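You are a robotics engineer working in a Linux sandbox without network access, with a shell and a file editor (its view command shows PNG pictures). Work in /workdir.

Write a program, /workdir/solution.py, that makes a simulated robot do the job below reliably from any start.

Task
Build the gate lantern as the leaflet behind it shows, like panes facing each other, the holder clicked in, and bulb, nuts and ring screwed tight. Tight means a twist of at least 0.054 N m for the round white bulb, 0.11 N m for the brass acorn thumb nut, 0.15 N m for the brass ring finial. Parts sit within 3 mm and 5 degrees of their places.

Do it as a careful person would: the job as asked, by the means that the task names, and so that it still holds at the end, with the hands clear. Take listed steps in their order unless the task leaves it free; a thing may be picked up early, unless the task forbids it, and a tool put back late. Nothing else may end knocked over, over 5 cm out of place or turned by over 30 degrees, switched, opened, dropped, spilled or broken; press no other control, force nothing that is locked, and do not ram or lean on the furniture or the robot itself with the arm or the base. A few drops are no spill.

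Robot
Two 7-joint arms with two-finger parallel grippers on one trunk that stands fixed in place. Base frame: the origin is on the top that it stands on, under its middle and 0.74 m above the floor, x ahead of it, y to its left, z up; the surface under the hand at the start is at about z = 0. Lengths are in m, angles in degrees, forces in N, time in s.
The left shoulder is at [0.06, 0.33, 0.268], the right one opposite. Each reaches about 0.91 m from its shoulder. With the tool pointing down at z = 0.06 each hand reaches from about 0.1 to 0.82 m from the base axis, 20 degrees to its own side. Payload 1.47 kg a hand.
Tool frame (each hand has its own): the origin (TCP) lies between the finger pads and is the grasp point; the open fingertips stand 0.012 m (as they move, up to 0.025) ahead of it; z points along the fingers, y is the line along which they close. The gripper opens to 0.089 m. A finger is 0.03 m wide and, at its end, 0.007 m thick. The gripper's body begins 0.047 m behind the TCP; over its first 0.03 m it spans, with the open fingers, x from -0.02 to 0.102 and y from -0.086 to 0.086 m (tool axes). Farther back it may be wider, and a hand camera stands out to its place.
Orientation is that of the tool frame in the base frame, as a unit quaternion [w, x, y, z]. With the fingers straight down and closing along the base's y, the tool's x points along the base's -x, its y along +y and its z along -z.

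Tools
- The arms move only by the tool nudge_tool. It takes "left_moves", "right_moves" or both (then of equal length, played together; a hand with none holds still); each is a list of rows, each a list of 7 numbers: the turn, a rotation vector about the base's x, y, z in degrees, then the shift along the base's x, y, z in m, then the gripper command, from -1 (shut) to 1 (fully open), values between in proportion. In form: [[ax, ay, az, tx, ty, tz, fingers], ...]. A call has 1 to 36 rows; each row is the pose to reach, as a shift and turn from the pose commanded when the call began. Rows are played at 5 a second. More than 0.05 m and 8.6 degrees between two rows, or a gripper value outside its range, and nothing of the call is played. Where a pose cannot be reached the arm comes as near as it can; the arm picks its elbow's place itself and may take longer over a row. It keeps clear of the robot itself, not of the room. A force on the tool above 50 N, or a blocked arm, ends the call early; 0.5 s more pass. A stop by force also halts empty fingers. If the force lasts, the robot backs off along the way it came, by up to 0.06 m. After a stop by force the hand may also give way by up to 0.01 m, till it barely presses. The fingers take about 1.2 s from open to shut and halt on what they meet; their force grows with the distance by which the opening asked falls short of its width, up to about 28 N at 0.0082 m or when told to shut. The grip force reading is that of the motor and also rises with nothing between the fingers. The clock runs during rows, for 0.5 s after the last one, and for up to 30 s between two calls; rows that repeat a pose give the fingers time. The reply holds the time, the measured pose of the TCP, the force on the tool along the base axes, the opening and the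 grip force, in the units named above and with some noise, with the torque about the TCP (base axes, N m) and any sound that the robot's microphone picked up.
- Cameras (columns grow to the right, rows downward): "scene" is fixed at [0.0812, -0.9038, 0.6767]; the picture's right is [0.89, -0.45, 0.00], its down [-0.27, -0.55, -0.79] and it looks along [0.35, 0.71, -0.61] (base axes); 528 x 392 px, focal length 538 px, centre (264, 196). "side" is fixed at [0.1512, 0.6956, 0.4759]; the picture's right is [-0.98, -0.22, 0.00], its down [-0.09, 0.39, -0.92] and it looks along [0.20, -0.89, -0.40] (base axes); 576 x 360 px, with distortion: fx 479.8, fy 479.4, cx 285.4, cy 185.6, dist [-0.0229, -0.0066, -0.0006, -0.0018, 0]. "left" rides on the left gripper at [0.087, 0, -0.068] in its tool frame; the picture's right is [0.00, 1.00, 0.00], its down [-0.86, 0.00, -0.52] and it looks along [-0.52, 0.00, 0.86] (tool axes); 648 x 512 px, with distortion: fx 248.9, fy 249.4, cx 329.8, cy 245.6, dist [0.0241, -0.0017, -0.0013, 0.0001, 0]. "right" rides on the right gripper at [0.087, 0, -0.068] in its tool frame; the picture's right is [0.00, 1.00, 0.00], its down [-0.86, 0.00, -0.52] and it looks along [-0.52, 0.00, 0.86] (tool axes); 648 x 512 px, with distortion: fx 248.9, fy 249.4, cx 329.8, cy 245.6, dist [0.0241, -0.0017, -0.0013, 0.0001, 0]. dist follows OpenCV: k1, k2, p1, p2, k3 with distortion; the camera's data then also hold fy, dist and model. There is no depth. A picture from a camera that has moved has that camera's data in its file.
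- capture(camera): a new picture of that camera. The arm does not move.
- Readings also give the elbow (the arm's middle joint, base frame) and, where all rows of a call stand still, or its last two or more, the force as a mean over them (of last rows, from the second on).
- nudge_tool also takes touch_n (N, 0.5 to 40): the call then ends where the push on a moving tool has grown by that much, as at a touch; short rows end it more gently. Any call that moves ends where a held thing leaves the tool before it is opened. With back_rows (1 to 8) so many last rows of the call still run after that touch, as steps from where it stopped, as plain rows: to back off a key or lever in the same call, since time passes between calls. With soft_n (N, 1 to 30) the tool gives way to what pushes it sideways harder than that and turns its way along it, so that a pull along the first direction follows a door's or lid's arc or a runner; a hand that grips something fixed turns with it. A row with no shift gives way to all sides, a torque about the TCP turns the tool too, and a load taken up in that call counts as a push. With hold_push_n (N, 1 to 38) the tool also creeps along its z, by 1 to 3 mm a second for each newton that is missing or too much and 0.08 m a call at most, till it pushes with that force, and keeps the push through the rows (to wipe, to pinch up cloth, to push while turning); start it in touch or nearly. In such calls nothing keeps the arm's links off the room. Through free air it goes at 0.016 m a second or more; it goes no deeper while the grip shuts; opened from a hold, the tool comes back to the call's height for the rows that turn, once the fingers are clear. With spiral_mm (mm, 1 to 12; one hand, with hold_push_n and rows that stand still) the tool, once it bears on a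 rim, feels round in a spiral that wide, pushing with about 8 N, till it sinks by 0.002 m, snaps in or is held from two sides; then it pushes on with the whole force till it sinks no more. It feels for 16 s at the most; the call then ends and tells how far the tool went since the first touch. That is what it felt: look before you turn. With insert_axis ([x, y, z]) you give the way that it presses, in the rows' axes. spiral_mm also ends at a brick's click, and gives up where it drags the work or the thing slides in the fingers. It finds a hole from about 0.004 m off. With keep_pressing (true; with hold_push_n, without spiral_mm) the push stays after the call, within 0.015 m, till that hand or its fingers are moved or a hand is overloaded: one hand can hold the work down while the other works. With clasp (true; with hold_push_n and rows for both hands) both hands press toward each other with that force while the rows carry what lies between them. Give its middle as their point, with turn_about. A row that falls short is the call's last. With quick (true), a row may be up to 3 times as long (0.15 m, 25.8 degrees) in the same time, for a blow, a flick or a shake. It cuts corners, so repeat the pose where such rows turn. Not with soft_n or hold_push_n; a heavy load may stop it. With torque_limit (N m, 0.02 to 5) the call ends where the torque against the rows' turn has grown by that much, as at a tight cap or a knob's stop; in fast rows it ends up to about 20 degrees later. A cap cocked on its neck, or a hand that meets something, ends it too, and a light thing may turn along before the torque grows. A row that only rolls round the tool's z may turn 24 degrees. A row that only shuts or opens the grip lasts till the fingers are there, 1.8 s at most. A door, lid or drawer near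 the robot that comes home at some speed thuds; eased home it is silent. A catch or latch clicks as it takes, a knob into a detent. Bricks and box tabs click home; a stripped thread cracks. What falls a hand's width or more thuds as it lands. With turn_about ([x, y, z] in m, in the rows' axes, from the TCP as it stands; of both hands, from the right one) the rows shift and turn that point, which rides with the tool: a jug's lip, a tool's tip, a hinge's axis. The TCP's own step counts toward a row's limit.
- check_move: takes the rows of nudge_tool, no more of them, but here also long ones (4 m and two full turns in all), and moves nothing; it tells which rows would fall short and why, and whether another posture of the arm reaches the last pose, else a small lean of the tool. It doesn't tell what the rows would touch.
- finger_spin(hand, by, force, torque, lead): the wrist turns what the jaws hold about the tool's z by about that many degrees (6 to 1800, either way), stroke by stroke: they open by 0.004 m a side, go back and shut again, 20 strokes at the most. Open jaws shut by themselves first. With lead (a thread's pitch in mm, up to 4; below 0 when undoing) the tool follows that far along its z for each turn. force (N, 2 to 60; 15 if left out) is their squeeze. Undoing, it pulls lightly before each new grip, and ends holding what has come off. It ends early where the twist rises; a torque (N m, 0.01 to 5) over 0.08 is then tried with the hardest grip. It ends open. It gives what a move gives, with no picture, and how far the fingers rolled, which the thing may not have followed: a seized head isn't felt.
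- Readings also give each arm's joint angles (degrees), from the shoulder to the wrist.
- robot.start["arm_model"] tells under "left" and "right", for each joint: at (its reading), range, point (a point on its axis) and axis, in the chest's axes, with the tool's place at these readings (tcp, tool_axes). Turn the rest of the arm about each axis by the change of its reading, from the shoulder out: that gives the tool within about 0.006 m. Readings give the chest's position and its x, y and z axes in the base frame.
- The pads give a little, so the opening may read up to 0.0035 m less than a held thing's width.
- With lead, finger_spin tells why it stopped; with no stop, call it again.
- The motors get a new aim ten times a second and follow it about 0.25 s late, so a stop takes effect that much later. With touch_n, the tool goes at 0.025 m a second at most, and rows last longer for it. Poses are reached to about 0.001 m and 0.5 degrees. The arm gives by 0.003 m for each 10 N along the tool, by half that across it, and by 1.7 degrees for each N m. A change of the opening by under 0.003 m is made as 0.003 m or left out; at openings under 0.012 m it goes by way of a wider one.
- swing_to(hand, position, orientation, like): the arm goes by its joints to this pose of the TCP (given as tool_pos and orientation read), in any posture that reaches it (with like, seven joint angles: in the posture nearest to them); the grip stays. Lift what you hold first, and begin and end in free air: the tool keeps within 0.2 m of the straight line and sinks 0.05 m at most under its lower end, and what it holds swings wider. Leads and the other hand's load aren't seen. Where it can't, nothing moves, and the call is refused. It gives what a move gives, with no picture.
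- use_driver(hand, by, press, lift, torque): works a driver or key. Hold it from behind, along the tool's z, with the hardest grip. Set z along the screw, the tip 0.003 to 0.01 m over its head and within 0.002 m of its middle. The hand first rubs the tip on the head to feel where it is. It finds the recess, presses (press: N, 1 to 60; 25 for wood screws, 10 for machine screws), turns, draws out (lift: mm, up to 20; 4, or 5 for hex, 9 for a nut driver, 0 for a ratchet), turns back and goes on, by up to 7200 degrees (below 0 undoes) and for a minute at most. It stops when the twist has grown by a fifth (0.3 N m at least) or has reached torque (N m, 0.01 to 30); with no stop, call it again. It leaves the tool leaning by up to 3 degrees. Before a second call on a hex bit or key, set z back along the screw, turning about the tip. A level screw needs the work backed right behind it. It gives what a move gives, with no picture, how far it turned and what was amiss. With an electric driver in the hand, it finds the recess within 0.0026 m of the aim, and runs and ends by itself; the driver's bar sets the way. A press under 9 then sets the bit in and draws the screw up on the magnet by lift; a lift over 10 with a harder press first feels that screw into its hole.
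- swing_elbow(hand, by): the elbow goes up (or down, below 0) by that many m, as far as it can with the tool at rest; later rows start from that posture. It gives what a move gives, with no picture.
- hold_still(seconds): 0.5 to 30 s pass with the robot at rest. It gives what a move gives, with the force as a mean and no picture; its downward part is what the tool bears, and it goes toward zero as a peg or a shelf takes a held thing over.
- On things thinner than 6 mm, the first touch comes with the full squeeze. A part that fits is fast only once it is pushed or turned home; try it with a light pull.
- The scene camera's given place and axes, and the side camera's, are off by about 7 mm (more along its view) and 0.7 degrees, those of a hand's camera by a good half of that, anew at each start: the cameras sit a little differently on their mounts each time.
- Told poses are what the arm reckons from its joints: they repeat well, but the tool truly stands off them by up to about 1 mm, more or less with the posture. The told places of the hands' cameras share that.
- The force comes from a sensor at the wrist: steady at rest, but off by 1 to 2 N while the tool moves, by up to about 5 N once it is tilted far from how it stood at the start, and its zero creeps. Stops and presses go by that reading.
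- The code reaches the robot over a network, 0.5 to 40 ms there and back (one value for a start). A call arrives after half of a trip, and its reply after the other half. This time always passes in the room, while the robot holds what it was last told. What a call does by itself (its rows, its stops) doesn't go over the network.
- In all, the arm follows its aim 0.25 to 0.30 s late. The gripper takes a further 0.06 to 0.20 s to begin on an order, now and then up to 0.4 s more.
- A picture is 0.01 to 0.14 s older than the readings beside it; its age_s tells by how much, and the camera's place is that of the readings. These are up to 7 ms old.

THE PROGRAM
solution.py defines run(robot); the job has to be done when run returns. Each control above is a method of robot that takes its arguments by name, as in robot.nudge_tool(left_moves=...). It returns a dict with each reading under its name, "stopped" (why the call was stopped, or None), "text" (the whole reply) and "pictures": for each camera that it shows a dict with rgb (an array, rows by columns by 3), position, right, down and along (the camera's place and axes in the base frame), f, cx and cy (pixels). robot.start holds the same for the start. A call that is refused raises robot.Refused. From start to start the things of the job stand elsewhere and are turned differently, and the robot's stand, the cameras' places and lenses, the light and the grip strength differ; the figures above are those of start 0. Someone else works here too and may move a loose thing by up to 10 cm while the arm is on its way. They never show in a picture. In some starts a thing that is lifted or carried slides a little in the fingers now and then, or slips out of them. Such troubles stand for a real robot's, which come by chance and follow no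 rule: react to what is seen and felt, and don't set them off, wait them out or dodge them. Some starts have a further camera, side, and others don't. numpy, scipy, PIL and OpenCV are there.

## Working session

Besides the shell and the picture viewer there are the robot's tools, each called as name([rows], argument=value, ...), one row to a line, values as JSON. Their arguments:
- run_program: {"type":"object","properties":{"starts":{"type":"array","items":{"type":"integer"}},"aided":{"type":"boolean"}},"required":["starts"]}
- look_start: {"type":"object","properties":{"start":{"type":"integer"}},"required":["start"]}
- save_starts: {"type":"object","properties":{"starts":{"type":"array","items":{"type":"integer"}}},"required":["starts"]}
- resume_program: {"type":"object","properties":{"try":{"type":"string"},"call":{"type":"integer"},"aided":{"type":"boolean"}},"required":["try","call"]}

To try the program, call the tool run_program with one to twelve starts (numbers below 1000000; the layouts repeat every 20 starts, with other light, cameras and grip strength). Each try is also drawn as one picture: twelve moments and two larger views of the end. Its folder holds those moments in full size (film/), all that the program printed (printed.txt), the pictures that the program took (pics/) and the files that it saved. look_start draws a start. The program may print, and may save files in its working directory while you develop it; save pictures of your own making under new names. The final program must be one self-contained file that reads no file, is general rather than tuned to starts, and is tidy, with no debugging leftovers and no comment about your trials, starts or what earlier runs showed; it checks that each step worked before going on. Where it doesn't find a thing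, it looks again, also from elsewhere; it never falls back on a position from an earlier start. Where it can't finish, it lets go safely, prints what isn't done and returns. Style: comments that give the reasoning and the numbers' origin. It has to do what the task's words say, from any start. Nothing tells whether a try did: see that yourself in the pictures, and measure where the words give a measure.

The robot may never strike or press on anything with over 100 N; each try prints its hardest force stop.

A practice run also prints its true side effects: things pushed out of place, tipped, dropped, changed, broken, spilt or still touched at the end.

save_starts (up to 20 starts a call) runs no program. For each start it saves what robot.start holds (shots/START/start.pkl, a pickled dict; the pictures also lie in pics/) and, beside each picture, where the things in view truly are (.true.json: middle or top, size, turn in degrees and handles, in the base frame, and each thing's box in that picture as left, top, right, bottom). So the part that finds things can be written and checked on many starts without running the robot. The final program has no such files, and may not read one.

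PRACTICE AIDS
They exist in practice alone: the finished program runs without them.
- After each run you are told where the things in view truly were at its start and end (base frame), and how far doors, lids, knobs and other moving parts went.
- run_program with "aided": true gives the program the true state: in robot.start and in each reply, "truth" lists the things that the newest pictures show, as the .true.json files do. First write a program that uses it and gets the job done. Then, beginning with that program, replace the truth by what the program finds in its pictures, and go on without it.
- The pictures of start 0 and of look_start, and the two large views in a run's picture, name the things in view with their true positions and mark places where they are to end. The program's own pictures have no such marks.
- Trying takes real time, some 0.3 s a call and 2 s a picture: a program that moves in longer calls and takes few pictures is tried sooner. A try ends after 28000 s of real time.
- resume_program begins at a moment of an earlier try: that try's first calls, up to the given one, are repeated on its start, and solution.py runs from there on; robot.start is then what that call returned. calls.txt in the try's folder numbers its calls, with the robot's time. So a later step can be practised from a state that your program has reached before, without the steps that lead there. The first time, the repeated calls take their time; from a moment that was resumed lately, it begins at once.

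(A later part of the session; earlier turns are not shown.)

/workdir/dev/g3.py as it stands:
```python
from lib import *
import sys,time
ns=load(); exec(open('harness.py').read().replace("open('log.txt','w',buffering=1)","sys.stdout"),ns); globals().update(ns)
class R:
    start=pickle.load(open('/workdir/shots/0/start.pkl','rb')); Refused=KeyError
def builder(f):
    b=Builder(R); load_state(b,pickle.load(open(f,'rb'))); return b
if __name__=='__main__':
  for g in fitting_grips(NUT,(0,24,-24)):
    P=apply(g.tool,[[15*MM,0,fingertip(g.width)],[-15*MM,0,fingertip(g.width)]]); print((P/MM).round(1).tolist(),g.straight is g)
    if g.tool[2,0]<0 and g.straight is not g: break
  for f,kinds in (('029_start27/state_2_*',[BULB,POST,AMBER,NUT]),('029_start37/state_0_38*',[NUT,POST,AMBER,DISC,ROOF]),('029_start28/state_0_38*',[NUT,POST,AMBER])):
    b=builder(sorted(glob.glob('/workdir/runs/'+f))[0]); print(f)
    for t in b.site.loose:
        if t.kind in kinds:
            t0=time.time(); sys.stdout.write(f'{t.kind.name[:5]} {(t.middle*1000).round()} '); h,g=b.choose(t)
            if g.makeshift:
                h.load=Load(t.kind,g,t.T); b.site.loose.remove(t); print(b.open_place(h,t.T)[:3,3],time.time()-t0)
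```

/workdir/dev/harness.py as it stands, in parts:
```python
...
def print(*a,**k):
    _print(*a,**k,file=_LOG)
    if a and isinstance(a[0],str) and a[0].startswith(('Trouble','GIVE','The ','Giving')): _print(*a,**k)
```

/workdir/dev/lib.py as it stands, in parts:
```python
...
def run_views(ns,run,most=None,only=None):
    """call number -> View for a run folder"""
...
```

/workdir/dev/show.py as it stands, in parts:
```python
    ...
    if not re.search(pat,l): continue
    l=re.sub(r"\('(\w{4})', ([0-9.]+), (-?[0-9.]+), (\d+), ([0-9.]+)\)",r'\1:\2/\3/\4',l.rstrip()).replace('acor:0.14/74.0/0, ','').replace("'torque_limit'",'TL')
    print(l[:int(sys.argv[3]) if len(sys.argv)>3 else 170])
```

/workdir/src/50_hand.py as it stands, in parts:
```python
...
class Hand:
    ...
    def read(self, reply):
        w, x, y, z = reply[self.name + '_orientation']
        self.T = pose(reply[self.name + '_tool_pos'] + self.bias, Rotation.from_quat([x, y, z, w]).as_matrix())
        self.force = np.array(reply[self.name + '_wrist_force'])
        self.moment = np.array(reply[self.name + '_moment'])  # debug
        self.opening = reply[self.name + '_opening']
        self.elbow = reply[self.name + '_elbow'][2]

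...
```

```bash
cd /workdir && L=runs/052_start103/log.txt && n=$(grep -n "did not get to" $L | head -1 | cut -d: -f1) && s=$(grep -n "SEAT 15" $L | head -1 | cut -d: -f1) && echo $s $n && sed -n "${s},${n}p" $L | sed -E "s/j=\[.*\] ez=[0-9.]+//; s/'torque_limit'/TL/" | cut -c1-150 | tail -32
```

```text
809 833
== SEAT 15 nut
  grip right 6.0 2.6 0.13  18 12 [ 0.8  0.  29.3] [-0.14 -0.   -0.99] [ 0.99  0.   -0.14]
   [538] t=994.5 nudge r 8  p=[280.4, -327.2, 199.1] F=[0.9, 0.5, -0.2] Mz=0.0 w=50.0/0.1  
   [539] t=996.4 nudge r 7  p=[250.9, -389.6, 66.2] F=[0.7, 0.4, 0.0] Mz=-0.01 w=50.0/0.1  
   [540] capture right
  seen [-1.5  0.5 -0. ] [-0.  0. -0.] 0.62
  grip right 6.0 2.6 0.14  18 12 [ 0.8  0.  29.3] [-0.14 -0.   -0.99] [ 0.99  0.   -0.14]
   [541] t=997.9 nudge r 3  p=[249.5, -389.6, 62.8] F=[1.0, 0.1, 0.0] Mz=0.0 w=28.8/0.0  
   [542] t=999.5 nudge r 5 {'touch_n': 4.0} p=[246.1, -389.4, 41.2] F=[1.0, 0.3, -0.1] Mz=0.01 w=28.8/0.0  
   [543] t=1000.8 nudge r 1  p=[246.0, -389.4, 41.1] F=[0.8, 0.2, -0.2] Mz=0.0 w=16.8/23.9  
   [544] t=1002.1 nudge r 4  p=[246.1, -389.5, 71.3] F=[0.5, 0.4, -0.6] Mz=-0.01 w=16.8/24.0  
  place score -2152.1
   [545] t=1004.9 nudge r 11  p=[261.5, -313.7, 202.2] F=[0.9, 0.1, -0.4] Mz=-0.02 w=16.8/23.8  
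   [546] t=1005.9 swing r  {'by': 0.09500000000000003} p=[261.4, -313.2, 201.4] F=[0.6, 0.2, -0.4] Mz=-0.02 w=16.8/23.8  right hand out of reach, appr
   [547] t=1008.6 nudge r 11  p=[285.4, -194.1, 201.8] F=[0.5, 0.0, 0.1] Mz=-0.01 w=16.8/24.2  
   [548] t=1011.1 nudge r 10  p=[302.5, -108.6, 180.8] F=[0.4, -0.2, -0.1] Mz=0.0 w=16.8/24.4  
   [549] capture right
  load [-0.06 -0.17 -0.06] [0.01 0.03 0.  ] [0.67 0.67] 0 0
  lantern [ 350.95 -153.45   11.36] [ 0.01 -0.03  0.4 ] 0.56
  lantern [ 350.98 -153.46   11.38] [ 0.01 -0.03  0.4 ] 0.56
   [550] t=1012.6 nudge r 1  p=[303.7, -107.8, 180.4] F=[0.4, 0.1, -0.3] Mz=-0.01 w=16.8/24.0  
   [551] t=1015.4 nudge r 13 {'touch_n': 3} p=[304.3, -108.0, 168.0] F=[0.2, -0.4, 0.4] Mz=0.0 w=16.8/23.7  stopped in row 11: TOUCH
  peck [-1.   0.2] short 8.2 entry 9.0
   [552] t=1016.3 nudge r 4  p=[304.1, -102.7, 171.7] F=[0.2, 0.0, -0.2] Mz=-0.01 w=17.2/23.4  stops so far: 1, the hardest at 50 N stopped in row 2: 
Trouble: the right hand did not get to [ 0.305 -0.108  0.171]: stopped in row 2 (right hand): the force on the tool passed its limit at 50 N (the read
```

```bash
cd /workdir && grep -E "^   \[(443|444|445|446)\]" runs/052_start109/log.txt | cut -c1-520; grep -E "^   \[(550|551|552|553|554)\]" runs/052_start103/log.txt | cut -c1-420; cat > dev/c7.py <<'E'
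import glob,re,numpy as np,collections
C=collections.Counter()
for r in sorted(glob.glob('/workdir/runs/05[02]_*')+glob.glob('/workdir/runs/04[0-3]_*')+glob.glob('/workdir/runs/03[7-9]_*')):
    try: L=open(r+'/log.txt').read().split('\n')
    except: continue
    seat=None; out=[]; lean=None
    for i,l in enumerate(L):
        if l.startswith('== SEAT'): seat=l.split(' ',3)[3]; first=True
        if 'passed its limit' in l: print('   FORCE',r[-12:],seat,re.search(r'limit at \d+',l)[0],l[:40])
        if seat=='nut':
            if l.startswith('  grip'): z=np.array(re.findall(r'\[([^\]]*)\]',l)[1].split(),float); lean=round(np.degrees(np.arcsin(min(1,np.hypot(*z[:2]))))/8)*8
            if l.startswith('  peck') and first: C[r.split('/')[-1][:3],lean]+=1; first=False; out.append(lean)
    if r[-12:-9] in('050','052'): print(r[-12:],out)
print(sorted(C.items()))
E
python dev/c7.py
```

```text
   [443] t=800.1 nudge r 1  p=[394.1, -101.1, 181.9] F=[-0.2, -0.3, 0.3] Mz=0.0 w=16.6/28.3 j=[46, -13, -9, 140, -9, 47, -137] ez=0.56 
   [444] t=803.6 nudge r 13 {'touch_n': 3} p=[395.2, -100.9, 167.2] F=[0.2, -0.2, 1.1] Mz=0.0 w=16.6/28.7 j=[46, -12, -9, 141, -9, 45, -137] ez=0.56 stopped in row 13: TOUCH
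   [445] t=804.9 nudge r 5  p=[449.5, -28.5, 281.6] F=[-0.1, -0.9, 4.3] Mz=0.05 w=16.6/20.7 j=[43, -14, -2, 132, -17, 38, -112] ez=0.57 heard: thud, thud, thud, thud stops so far: 1, the hardest at 119 N stopped in row 4: the force on the tool passed its limit at 119 N (the readings are from after the stop); the commanded pose is now the measured one
   [446] t=806.6 nudge r 5  p=[481.1, -79.9, 268.1] F=[0.1, -0.8, -0.1] Mz=0.06 w=16.6/27.7 j=[35, -7, 4, 124, -29, 52, -69] ez=0.57 heard: thud, thud, thud, thud stops so far: 1, the hardest at 119 N
   [550] t=1012.6 nudge r 1  p=[303.7, -107.8, 180.4] F=[0.4, 0.1, -0.3] Mz=-0.01 w=16.8/24.0 j=[65, -31, -19, 154, -20, 51, -126] ez=0.55 
   [551] t=1015.4 nudge r 13 {'touch_n': 3} p=[304.3, -108.0, 168.0] F=[0.2, -0.4, 0.4] Mz=0.0 w=16.8/23.7 j=[64, -30, -19, 155, -20, 48, -126] ez=0.55 stopped in row 11: TOUCH
   [552] t=1016.3 nudge r 4  p=[304.1, -102.7, 171.7] F=[0.2, 0.0, -0.2] Mz=-0.01 w=17.2/23.4 j=[65, -30, -19, 154, -20, 48, -127] ez=0.55 stops so far: 1, the hardest at 50 N stopped in row 2: the force on the tool passed its limit at 50 N (the readings are from after the stop); the commanded pose is now the measured one
   [553] t=1017.6 nudge r 4  p=[305.1, -102.6, 192.6] F=[0.4, 0.0, -0.4] Mz=-0.02 w=17.2/24.0 j=[65, -32, -18, 152, -19, 53, -127] ez=0.54 stops so far: 1, the hardest at 50 N
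   [554] t=1020.1 nudge r 10  p=[287.0, -191.0, 202.6] F=[0.4, 0.2, -0.2] Mz=-0.01 w=17.2/23.6 j=[46, -45, -12, 158, -12, 64, -87] ez=0.51 stops so far: 1, the hardest at 50 N
   FORCE /037_start72 ring finial limit at 50    [638] t=1287.9 nudge l 7  p=[302.1, 3
   FORCE /037_start72 ring finial limit at 50 Trouble: the left hand did not get to [0
   FORCE /037_start72 ring finial limit at 50    [640] t=1292.3 nudge l 11  p=[305.4, 
   FORCE /037_start72 ring finial limit at 50 Trouble: the left hand did not get to [0
   FORCE /037_start72 ring finial limit at 50    [642] t=1296.5 nudge l 10  p=[314.6, 
   FORCE /037_start72 ring finial limit at 50 Trouble: the left hand did not get to [0
   FORCE /037_start72 ring finial limit at 50    [644] t=1300.6 nudge l 10  p=[308.3, 
   FORCE /037_start72 ring finial limit at 50 Trouble: the left hand did not get to [0
   FORCE /037_start72 ring finial limit at 50    [646] t=1304.8 nudge l 10  p=[310.1, 
   FORCE /037_start72 ring finial limit at 50 Trouble: the left hand did not get to [0
   FORCE /037_start72 ring finial limit at 50    [648] t=1309.1 nudge l 10  p=[309.6, 
   FORCE /037_start72 ring finial limit at 50 Trouble: the left hand did not get to [0
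   FORCE /037_start72 ring finial limit at 50    [650] t=1313.1 nudge l 10  p=[310.3, 
050_start100 [8, 8, 8, 0]
050_start101 [24, 24, 8, 8]
050_start102 [16, 24, 24, 24]
050_start103 [8, 8, 8, 8]
050_start104 []
050_start105 [24, 24, 16, 24]
050_start106 [8, 8, 8, 8]
050_start107 [8, 0, 0, 0, 0, 0, 0, 0]
050_start108 [16, 0, 0, 16]
050_start109 [8, 8, 0, 8]
   FORCE 052_start103 nut limit at 50    [552] t=1016.3 nudge r 4  p=[304.1, -
   FORCE 052_start103 nut limit at 50 Trouble: the right hand did not get to [
052_start103 [8, 8, 8, 8, 0, 8]
   FORCE 052_start109 nut limit at 119    [445] t=804.9 nudge r 5  p=[449.5, -2
052_start109 [8, 8]
[(('037', 0), 9), (('037', 8), 15), (('037', 16), 2), (('037', 24), 2), (('042', 0), 5), (('042', 8), 18), (('042', 16), 4), (('042', 24), 8), (('043', 0), 4), (('043', 8), 3), (('043', 16), 1), (('050', 0), 11), (('050', 8), 17), (('050', 16), 4), (('050', 24), 8), (('052', 0), 1), (('052', 8), 7)]
```

```bash
cd /workdir && grep -h -o "heard: [a-z, ]*" runs/052_*/log.txt | sort | uniq -c; cat > dev/c8.py <<'E'
import glob,re,numpy as np
rows=[]
for r in sorted(glob.glob('/workdir/runs/05[02]_*')+glob.glob('/workdir/runs/04[2-3]_*')):
    L=open(r+'/log.txt').read().split('\n'); seat=None; out=[]
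    for i,l in enumerate(L):
        if l.startswith('== SEAT'): seat=l.split(' ',3)[3]; n=0
        if seat=='nut':
            m=re.match(r'  peck \[(.*)\] short (\S+)',l)
            if m and n<2: n+=1; out.append(f"{'+' if n>1 else ' '}({','.join(m[1].split())}){m[2]}")
    if out: print(r[-12:],''.join(out)[:170])
E
python dev/c8.py; L=runs/052_start109/log.txt; s=$(grep -n "SEAT 12" $L | head -1 | cut -d: -f1); sed -n "${s},655p" $L | grep -E "stroke|seated|CONF|lantern|peck" | cut -c1-110 | tail -14; cat > dev/c9.py <<'E'
from g3 import *
a=run_views(ns,'052_start109',only=(442,450,451,452,453,454,455,456,457,458,459,460)); b=run_views(ns,'052_start103',only=(549,))
ims=[v.raw[60:440,130:530,::-1] for v in (a[442],b[549],list(a.values())[1])]
cv2.imwrite('/workdir/v/c9.png',cv2.resize(np.hstack(ims),None,fx=1.3,fy=1.3))
E
cd dev && PYTHONPATH=.:$PYTHONPATH python c9.py
```

```text
      2 heard: snap
      4 heard: thud stops so far
      2 heard: thud, thud, thud, thud stops so far
/042_start62  (-0.7,0.5)5.3 (-0.9,0.4)6.3 (-0.8,0.5)4.4
/042_start68  (-0.7,-0.1)4.9 (-0.7,-0.3)5.0 (-0.7,0.1)5.0 (-0.5,-0.4)4.2
/042_start69  (-0.4,0.4)5.2 (0.4,-0.2)5.9 (-0.4,-0.5)5.1 (-0.7,0.4)6.3
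/042_start71  (-0.3,0.3)5.3 (-0.7,0.2)4.8 (-0.7,-0.)7.7 (-0.7,0.5)5.4
/042_start75  (-1.3,-0.1)4.6 (-0.6,-0.3)4.8 (-0.9,-0.1)6.1 (-0.2,-0.1)7.5
/042_start77  (-0.2,0.1)6.8 (-0.8,0.2)7.4 (0.4,-0.7)5.0 (-0.5,0.1)8.1+(0.9,-0.3)5.6
/042_start83  (-0.8,0.2)10.7+(1.2,-0.)8.9 (-0.5,0.7)7.0 (0.1,0.2)4.7 (0.,0.3)6.8
/042_start86  (-0.8,0.3)5.0 (0.1,-0.4)4.9 (-0.5,-0.3)5.1 (-0.4,0.3)4.7
/042_start92  (-0.6,0.5)4.7 (-0.8,-0.3)4.8 (-0.9,0.1)5.4 (0.1,0.1)4.4
/043_start84  (-0.8,-0.3)5.0 (-0.3,0.)6.2 (-0.7,0.2)7.1 (-0.5,-0.1)6.1
/043_start87  (-0.9,0.2)4.6 (-0.7,0.2)7.7 (-0.8,-0.3)6.6 (-0.1,0.1)4.7
050_start100  (-0.3,-0.1)8.3+(0.5,0.2)8.0 (-0.1,-0.1)5.1 (-0.3,-0.1)8.2+(0.8,0.2)5.6 (-0.4,0.2)7.8
050_start101  (-0.6,-0.6)4.5 (-0.4,0.6)7.5 (-0.2,0.3)4.8 (0.1,0.5)8.1+(-0.4,-0.4)4.9
050_start102  (-0.9,-0.)5.5 (-0.3,-0.1)7.1 (-0.3,0.1)5.6 (-0.4,0.2)6.3
050_start103  (-1.1,0.1)4.5 (0.,-0.5)5.1 (0.,-0.1)5.4 (-0.6,0.2)5.1
050_start105  (-0.3,-0.)5.1 (-0.4,-0.3)4.6 (-0.3,-0.)4.3 (-0.4,-0.1)6.5
050_start106  (-0.7,0.2)6.6 (-1.3,0.2)5.9 (0.3,-0.)6.1 (-0.8,0.4)5.5
050_start107  (-0.4,0.3)4.5 (-0.5,0.1)7.3 (-0.5,-0.5)9.4+(0.8,0.5)9.7 (-0.7,0.3)10.3+(0.3,-0.)10.4 (-0.7,-0.7)10.7+(0.6,0.4)10.6 (-0.1,-0.5)12.6+(0.3,-0.2)9.7 (-0.8,0.5)4.6 (-0.6,0.5)
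050_start108  (-0.1,-0.4)5.0 (0.1,0.3)8.0+(-0.,-0.)5.6 (0.5,-0.)5.9 (-1.1,0.3)6.9
050_start109  (-0.1,-0.1)4.9 (-0.6,0.3)7.3 (0.,-0.)4.3 (-0.3,-0.4)4.9
052_start103  (-0.3,0.)4.9 (-0.7,0.)5.1 (-0.5,-0.2)7.6 (-1.,0.2)8.2 (-0.,0.3)17.1+(0.,-0.8)9.2 (-0.5,0.4)15.8+(-0.2,0.6)8.1
052_start109  (-0.1,-0.)7.4 (-1.5,0.4)6.9
  stroke 288 16 {'torque_limit': 0.07} 2.2 [ 2.7 -1.1  0.5] [ 0.03 -0.09  0.  ] False
  stroke 288 16 {'torque_limit': 0.07} 2.0 [ 0.3 -0.6  0.9] [ 0.02 -0.08 -0.03] False
  stroke 288 16 {'torque_limit': 0.07} 1.1 [-0.6 -0.1  0.5] [ 0.03 -0.08 -0.03] False
  stroke 288 16 {'torque_limit': 0.07} 0.9 [-0.1 -0.4  0.6] [ 0.02 -0.07  0.  ] False
  stroke 208 16 {'torque_limit': 0.07} -0.0 [-0.7 -0.2  0.4] [ 0.05 -0.09 -0.03] False
  stroke 78 6 {'torque_limit': 0.07} -0.2 [-0.4 -0.5  0.5] [ 0.06 -0.07 -0.03] False
  stroke 95 6 {'torque_limit': 0.07} -0.4 [-0.6  0.1  0.6] [ 0.06 -0.11 -0.08] True
  seated with -70 left
  stroke 16 3 {'torque_limit': 0.132} -0.4 [-1.  -0.1  0.9] [ 0.1  -0.04 -0.08] True
  stroke 120 6 {} -0.7 [-2.6 -0.5  1.5] [0.02 0.01 0.03] False
  stroke 1 3 {'torque_limit': 0.132} 0.2 [-0.9 -0.2  1. ] [ 0.02 -0.11 -0.1 ] True
  stroke 119 6 {} -0.2 [ 2.  -0.1  0.5] [ 0.08 -0.13  0.06] False
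  lantern [350.05 -54.83  12.12] [ 0.01 -0.01 -0.18] 0.69
  CONFIRM nut [0.1 0.4 0.9] 0.0 0.75
```

View /workdir/v/c9.png

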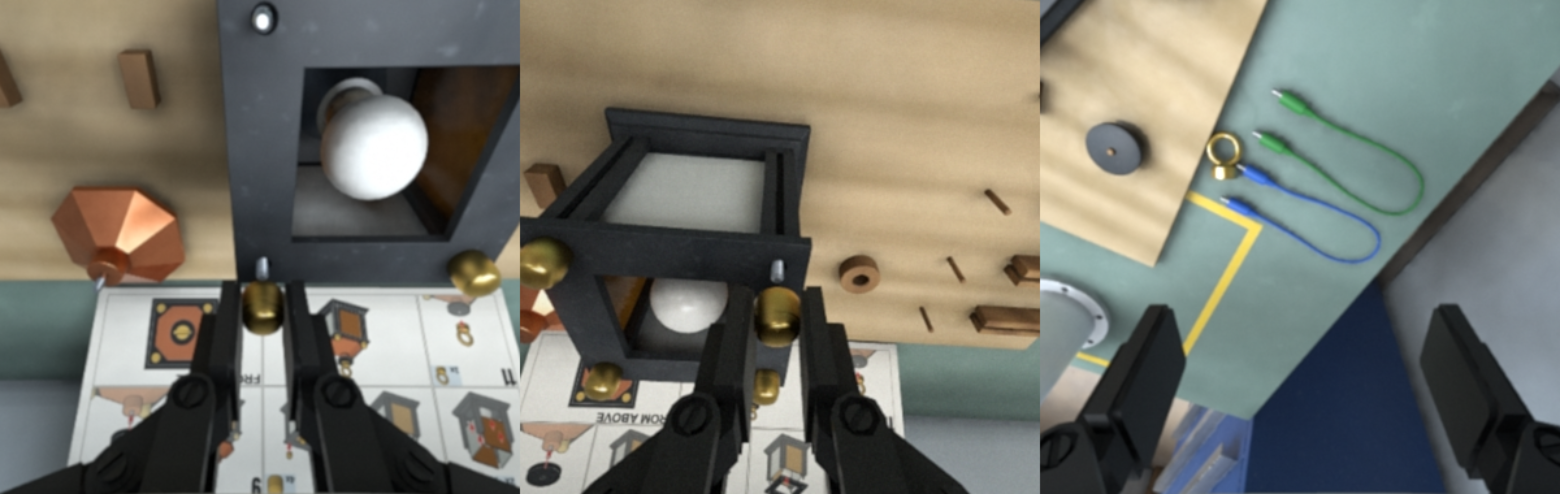

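```bash
cd /workdir && for r in 052_start109 052_start103; do L=runs/$r/log.txt; n=$(grep -n "undoing twist bulb" $L | head -1 | cut -d: -f1); sed -n "$((n-25)),$((n+6))p" $L | sed -E "s/p=\[[^]]*\] //; s/j=\[.*, (-?[0-9]+)\] ez=[0-9.]+/j7=\1/; s/'torque_limit'/TL/; s/F=\[[^]]*\] //; s/ nudge [lr]//; s/ t=[0-9.]+//; s/w=[0-9.\/]+//; s/stopped in row ([0-9]+).*/STOP \1/" | cut -c1-90 | tr -s ' ' | tr '\n' '|'; echo; echo; done; ls -l --time-style=+%H:%M runs/052_start10?/state_* | awk '{print $6,$7}' | sed 's/runs.052_start//; s/state_//; s/.pkl//' | sort | tr '\n' ' ' | cut -c1-1500
```

```text
 [113] 29 {TL: 0.05} Mz=-0.07 j7=-73 STOP 17| stroke 94 6 {TL: 0.05} -0.2 [-0.5 -0.3 -0.4] [ 0.12 0.03 -0.07] True| seated with 9 left| [114] 3 Mz=-0.05 j7=-73 | [115] 30 {TL: 0.0648} Mz=-0.07 j7=-75 STOP 3| stroke 2 2 {TL: 0.0648} -0.2 [-0.3 -0.4 -0.4] [ 0.08 -0.05 -0.07] True| [116] 1 Mz=0.1 j7=-78 | stroke 3 4 {} -0.2 [-0.3 -0.2 -0.3] [ 0.05 -0.05 0.1 ] False| [117] 11 Mz=0.0 j7=110 | [118] 1 Mz=0.01 j7=110 | [119] 3 Mz=-0.08 j7=110 | [120] 3 Mz=-0.06 j7=110 | [121] 3 Mz=-0.05 j7=110 | [122] 1 Mz=-0.08 j7=111 | [123] 1 Mz=-0.08 j7=111 | [124] 1 Mz=-0.07 j7=112 | [125] 1 Mz=-0.08 j7=112 | [126] 1 Mz=-0.08 j7=113 | [127] 1 Mz=-0.07 j7=114 | [128] 1 Mz=-0.07 j7=114 | [129] 1 Mz=-0.07 j7=115 | [130] 1 Mz=-0.05 j7=116 | [131] 1 Mz=-0.04 j7=118 | [132] 1 Mz=-0.04 j7=120 | [133] 1 Mz=-0.03 j7=122 |The undoing twist bulb grip 27.3 [0.03, 0.03, 0.02, 0.03, 0.03, 0.02, 0.02, 0.02, 0.0, 0.0| [134] 3 Mz=-0.02 j7=122 | [135] 30 {TL: 0.0648} Mz=-0.06 j7=118 STOP 4| stroke 5 2 {TL: 0.0648} 0.5 [-0.3 -0.1 -0.2] [ 0.06 -0.06 -0.06] True| [136] 1 Mz=0.09 j7=114 | stroke 4 4 {} 0.5 [-0.5 -0.5 -0.3] [ 0.04 -0.03 0.09] False| [137] 1 Mz=0.01 j7=114 |

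 [114] 26 {TL: 0.05} Mz=-0.06 j7=-42 STOP 16| stroke 85 6 {TL: 0.05} 0.4 [-0.3 0.1 0.2] [ 0.01 -0.03 -0.06] True| seated with 11 left| [115] 3 Mz=-0.07 j7=-42 | [116] 30 {TL: 0.0648} Mz=-0.06 j7=-43 STOP 3| stroke 1 2 {TL: 0.0648} 0.4 [-0.5 0. -0.1] [ 0.03 -0.07 -0.06] True| [117] 1 Mz=0.07 j7=-46 | stroke 4 4 {} 0.3 [-0.5 0. 0.2] [-0.01 -0.08 0.07] False| [118] 12 Mz=0.0 j7=153 | [119] 1 Mz=0.02 j7=153 | [120] 3 Mz=-0.07 j7=153 | [121] 3 Mz=-0.05 j7=153 | [122] 3 Mz=-0.03 j7=153 | [123] 1 Mz=-0.08 j7=154 | [124] 1 Mz=-0.09 j7=154 | [125] 1 Mz=-0.08 j7=155 | [126] 1 Mz=-0.08 j7=155 | [127] 1 Mz=-0.09 j7=156 | [128] 1 Mz=-0.08 j7=156 | [129] 1 Mz=-0.07 j7=157 | [130] 1 Mz=-0.07 j7=157 | [131] 1 Mz=-0.07 j7=159 | [132] 1 Mz=-0.07 j7=161 | [133] 1 Mz=-0.07 j7=163 | [134] 1 Mz=-0.08 j7=165 |The undoing twist bulb grip 23.1 [0.04, 0.05, 0.04, 0.04, 0.05, 0.04, 0.03, 0.03, 0.03, 0.| [135] 3 Mz=-0.07 j7=165 | [136] 30 {TL: 0.0648} Mz=-0.08 j7=164 STOP 3| stroke 1 2 {TL: 0.0648} -0.1 [-0.2 -0.2 -0.3] [ 0.03 -0.03 -0.08] True| [137] 1 Mz=0.09 j7=160 | stroke 4 4 {} -0.1 [-0.6 -0.3 0.1] [ 0.03 -0.05 0.09] False| [138] 1 Mz=0.01 j7=160 |

13:06 103/0_44 13:06 109/0_43 13:07 103/1_72 13:07 109/1_72 13:08 103/2_90 13:08 109/2_88 13:10 103/3_141 13:10 109/3_140 13:11 103/4_158 13:12 103/5_173 13:12 103/6_190 13:12 109/3_185 13:13 103/7_206 13:13 109/4_216 13:14 109/5_235 13:15 103/8_255 13:15 103/9_271 13:15 109/6_251 13:15 109/7_268 13:16 109/8_285 13:17 103/10_302 13:17 103/11_319 13:17 109/9_303 13:18 103/12_337 13:18 109/10_326 13:18 109/11_343 13:19 109/12_361 13:25 103/13_402 13:26 109/13_429 13:28 109/13_488 13:30 103/14_469 13:31 109/13_559 13:34 109/13_630 13:35 103/15_537 13:37 103/15_591 13:37 109/13_702 13:45 103/15_781 13:55 103/16_1032 13:56 103/17_1069 13:57 103/18_1092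 13:59 103/18_1141 14:03 103/18_1199 14:06 103/18_1248 
```

```bash
cd /workdir && cat > dev/c10.py <<'E'
import glob,re,numpy as np
for kind in ('bulb','ring'):
  for r in sorted(glob.glob('/workdir/runs/050_*')+glob.glob('/workdir/runs/042_*'))[::2]:
    L=open(r+'/log.txt').read().split('\n'); seat=''; out=[]
    for i,l in enumerate(L):
        if l.startswith('== SEAT'): seat=l.split(' ',3)[3]
        if seat.startswith(kind) and l.startswith('  seated'):
            out=[l.split()[2]]
            for x in L[i-5:i+9]:
                m=re.match(r'  stroke (-?\d+) (\S+) (\{.*\}) (\S+) \[.*\] \[(.*)\] (\w)',x)
                if m: out.append(f'{m[1]}deg:{m[5].split()[2]}{m[6]}')
                elif re.search(r'nudge . (3|1)  ',x): out.append('('+re.search(r'Mz=(\S+)',x)[1]+')')
    if out: print(kind,r[-3:],*out)
E
python dev/c10.py
```

```text
bulb t62 15 (0.02) 112deg:0.F 88deg:-0.05T (-0.05) 3deg:-0.02T (0.07) 4deg:0.07F (0.01) (0.01)
bulb t69 12 (0.0) 112deg:-0.01F 92deg:-0.07T (-0.05) 2deg:-0.06T (0.08) 4deg:0.08F (0.01) (0.0) (0.0)
bulb t71 -20 (-0.01) 128deg:0.01F 115deg:-0.04T (-0.03) (-0.03) 1deg:-0.09T (0.05) 4deg:0.05F (-0.01)
bulb t77 16 (-0.01) 113deg:-0.01F 87deg:-0.06T (-0.05) 3deg:-0.05T (0.08) 4deg:0.08F (0.0) (-0.01) (-0.01)
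bulb t86 11 (0.02) 112deg:0.01F 93deg:-0.06T (-0.06) 2deg:-0.07T (0.08) 3deg:0.08F (0.01) (0.0) (-0.01)
bulb 100 6 (0.01) 112deg:0.03F 98deg:-0.07T (-0.06) 1deg:-0.08T (0.08) 4deg:0.08F (0.0) (0.0) (0.0)
bulb 102 14 (-0.02) 112deg:0.F 90deg:-0.08T (-0.07) 2deg:0.01T (0.06) 4deg:0.06F (0.0) (-0.01)
bulb 104 19 (0.02) 128deg:-0.01F 76deg:-0.02T (-0.01) 6deg:-0.04T (0.09) 4deg:0.09F (0.02) (0.01) (0.01)
bulb 106 14 (0.0) 112deg:-0.01F 90deg:-0.09T (-0.08) 1deg:-0.08T (0.07) 4deg:0.07F (-0.01) (-0.02) (-0.02)
bulb 108 15 (0.01) 112deg:-0.01F 88deg:-0.05T (-0.06) 2deg:-0.06T (0.06) 4deg:0.06F (-0.01) (-0.01) (-0.01)
ring t69 -3 144deg:-0.02F (-0.02) 104deg:-0.03T (-0.02) 11deg:-0.03T 5deg:0.24F (-0.01) (-0.02) (-0.02)
ring t71 3 160deg:-0.02F (-0.01) 98deg:-0.03T (-0.02) 14deg:0.T 5deg:0.24F (0.0) (0.01)
ring t77 2 160deg:0.01F (0.01) 100deg:-0.06T (-0.04) 11deg:-0.03T 6deg:0.22F (0.0) (0.0) (0.0)
ring t86 2 144deg:0.F (0.0) 99deg:-0.04T (-0.02) 16deg:0.02T 5deg:0.28F (0.0) (0.0) (0.0)
ring 100 4 160deg:-0.01F (0.01) 99deg:-0.04T (-0.01) 12deg:-0.02T 5deg:0.24F (0.01) (0.0) (0.01)
ring 102 -2 160deg:-0.02F (0.0) 104deg:-0.09T (-0.06) 10deg:-0.02T 5deg:0.22F (0.0) (-0.01) (-0.01)
ring 106 -1 160deg:-0.01F (0.0) 103deg:-0.05T (-0.04) 12deg:-0.03T 5deg:0.27F (0.0) (-0.01) (0.0)
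ring 108 -7 160deg:-0.03F (0.0) 110deg:-0.09T (-0.06) 12deg:-0.01T 5deg:0.24F (0.0) (0.0) (0.0)
```

```bash
cd /workdir; ls; cmp solution.py dev/final_051.py && echo same; wc -l solution.py src/*.py; ls runs | tail -20
```

```text
dev
pics
runs
shots
solution.py
src
start0
v
same
  1894 solution.py
   162 src/10_geometry.py
    50 src/20_gripper.py
   224 src/30_vision.py
   140 src/35_parts.py
   182 src/40_finding.py
   131 src/45_grips.py
   170 src/50_hand.py
   203 src/60_site.py
   651 src/70_builder.py
  3807 total
050_start102
050_start103
050_start104
050_start105
050_start106
050_start107
050_start108
050_start109
051_start110
051_start111
051_start112
051_start113
051_start114
051_start115
051_start116
051_start117
051_start118
051_start119
052_start103
052_start109
```

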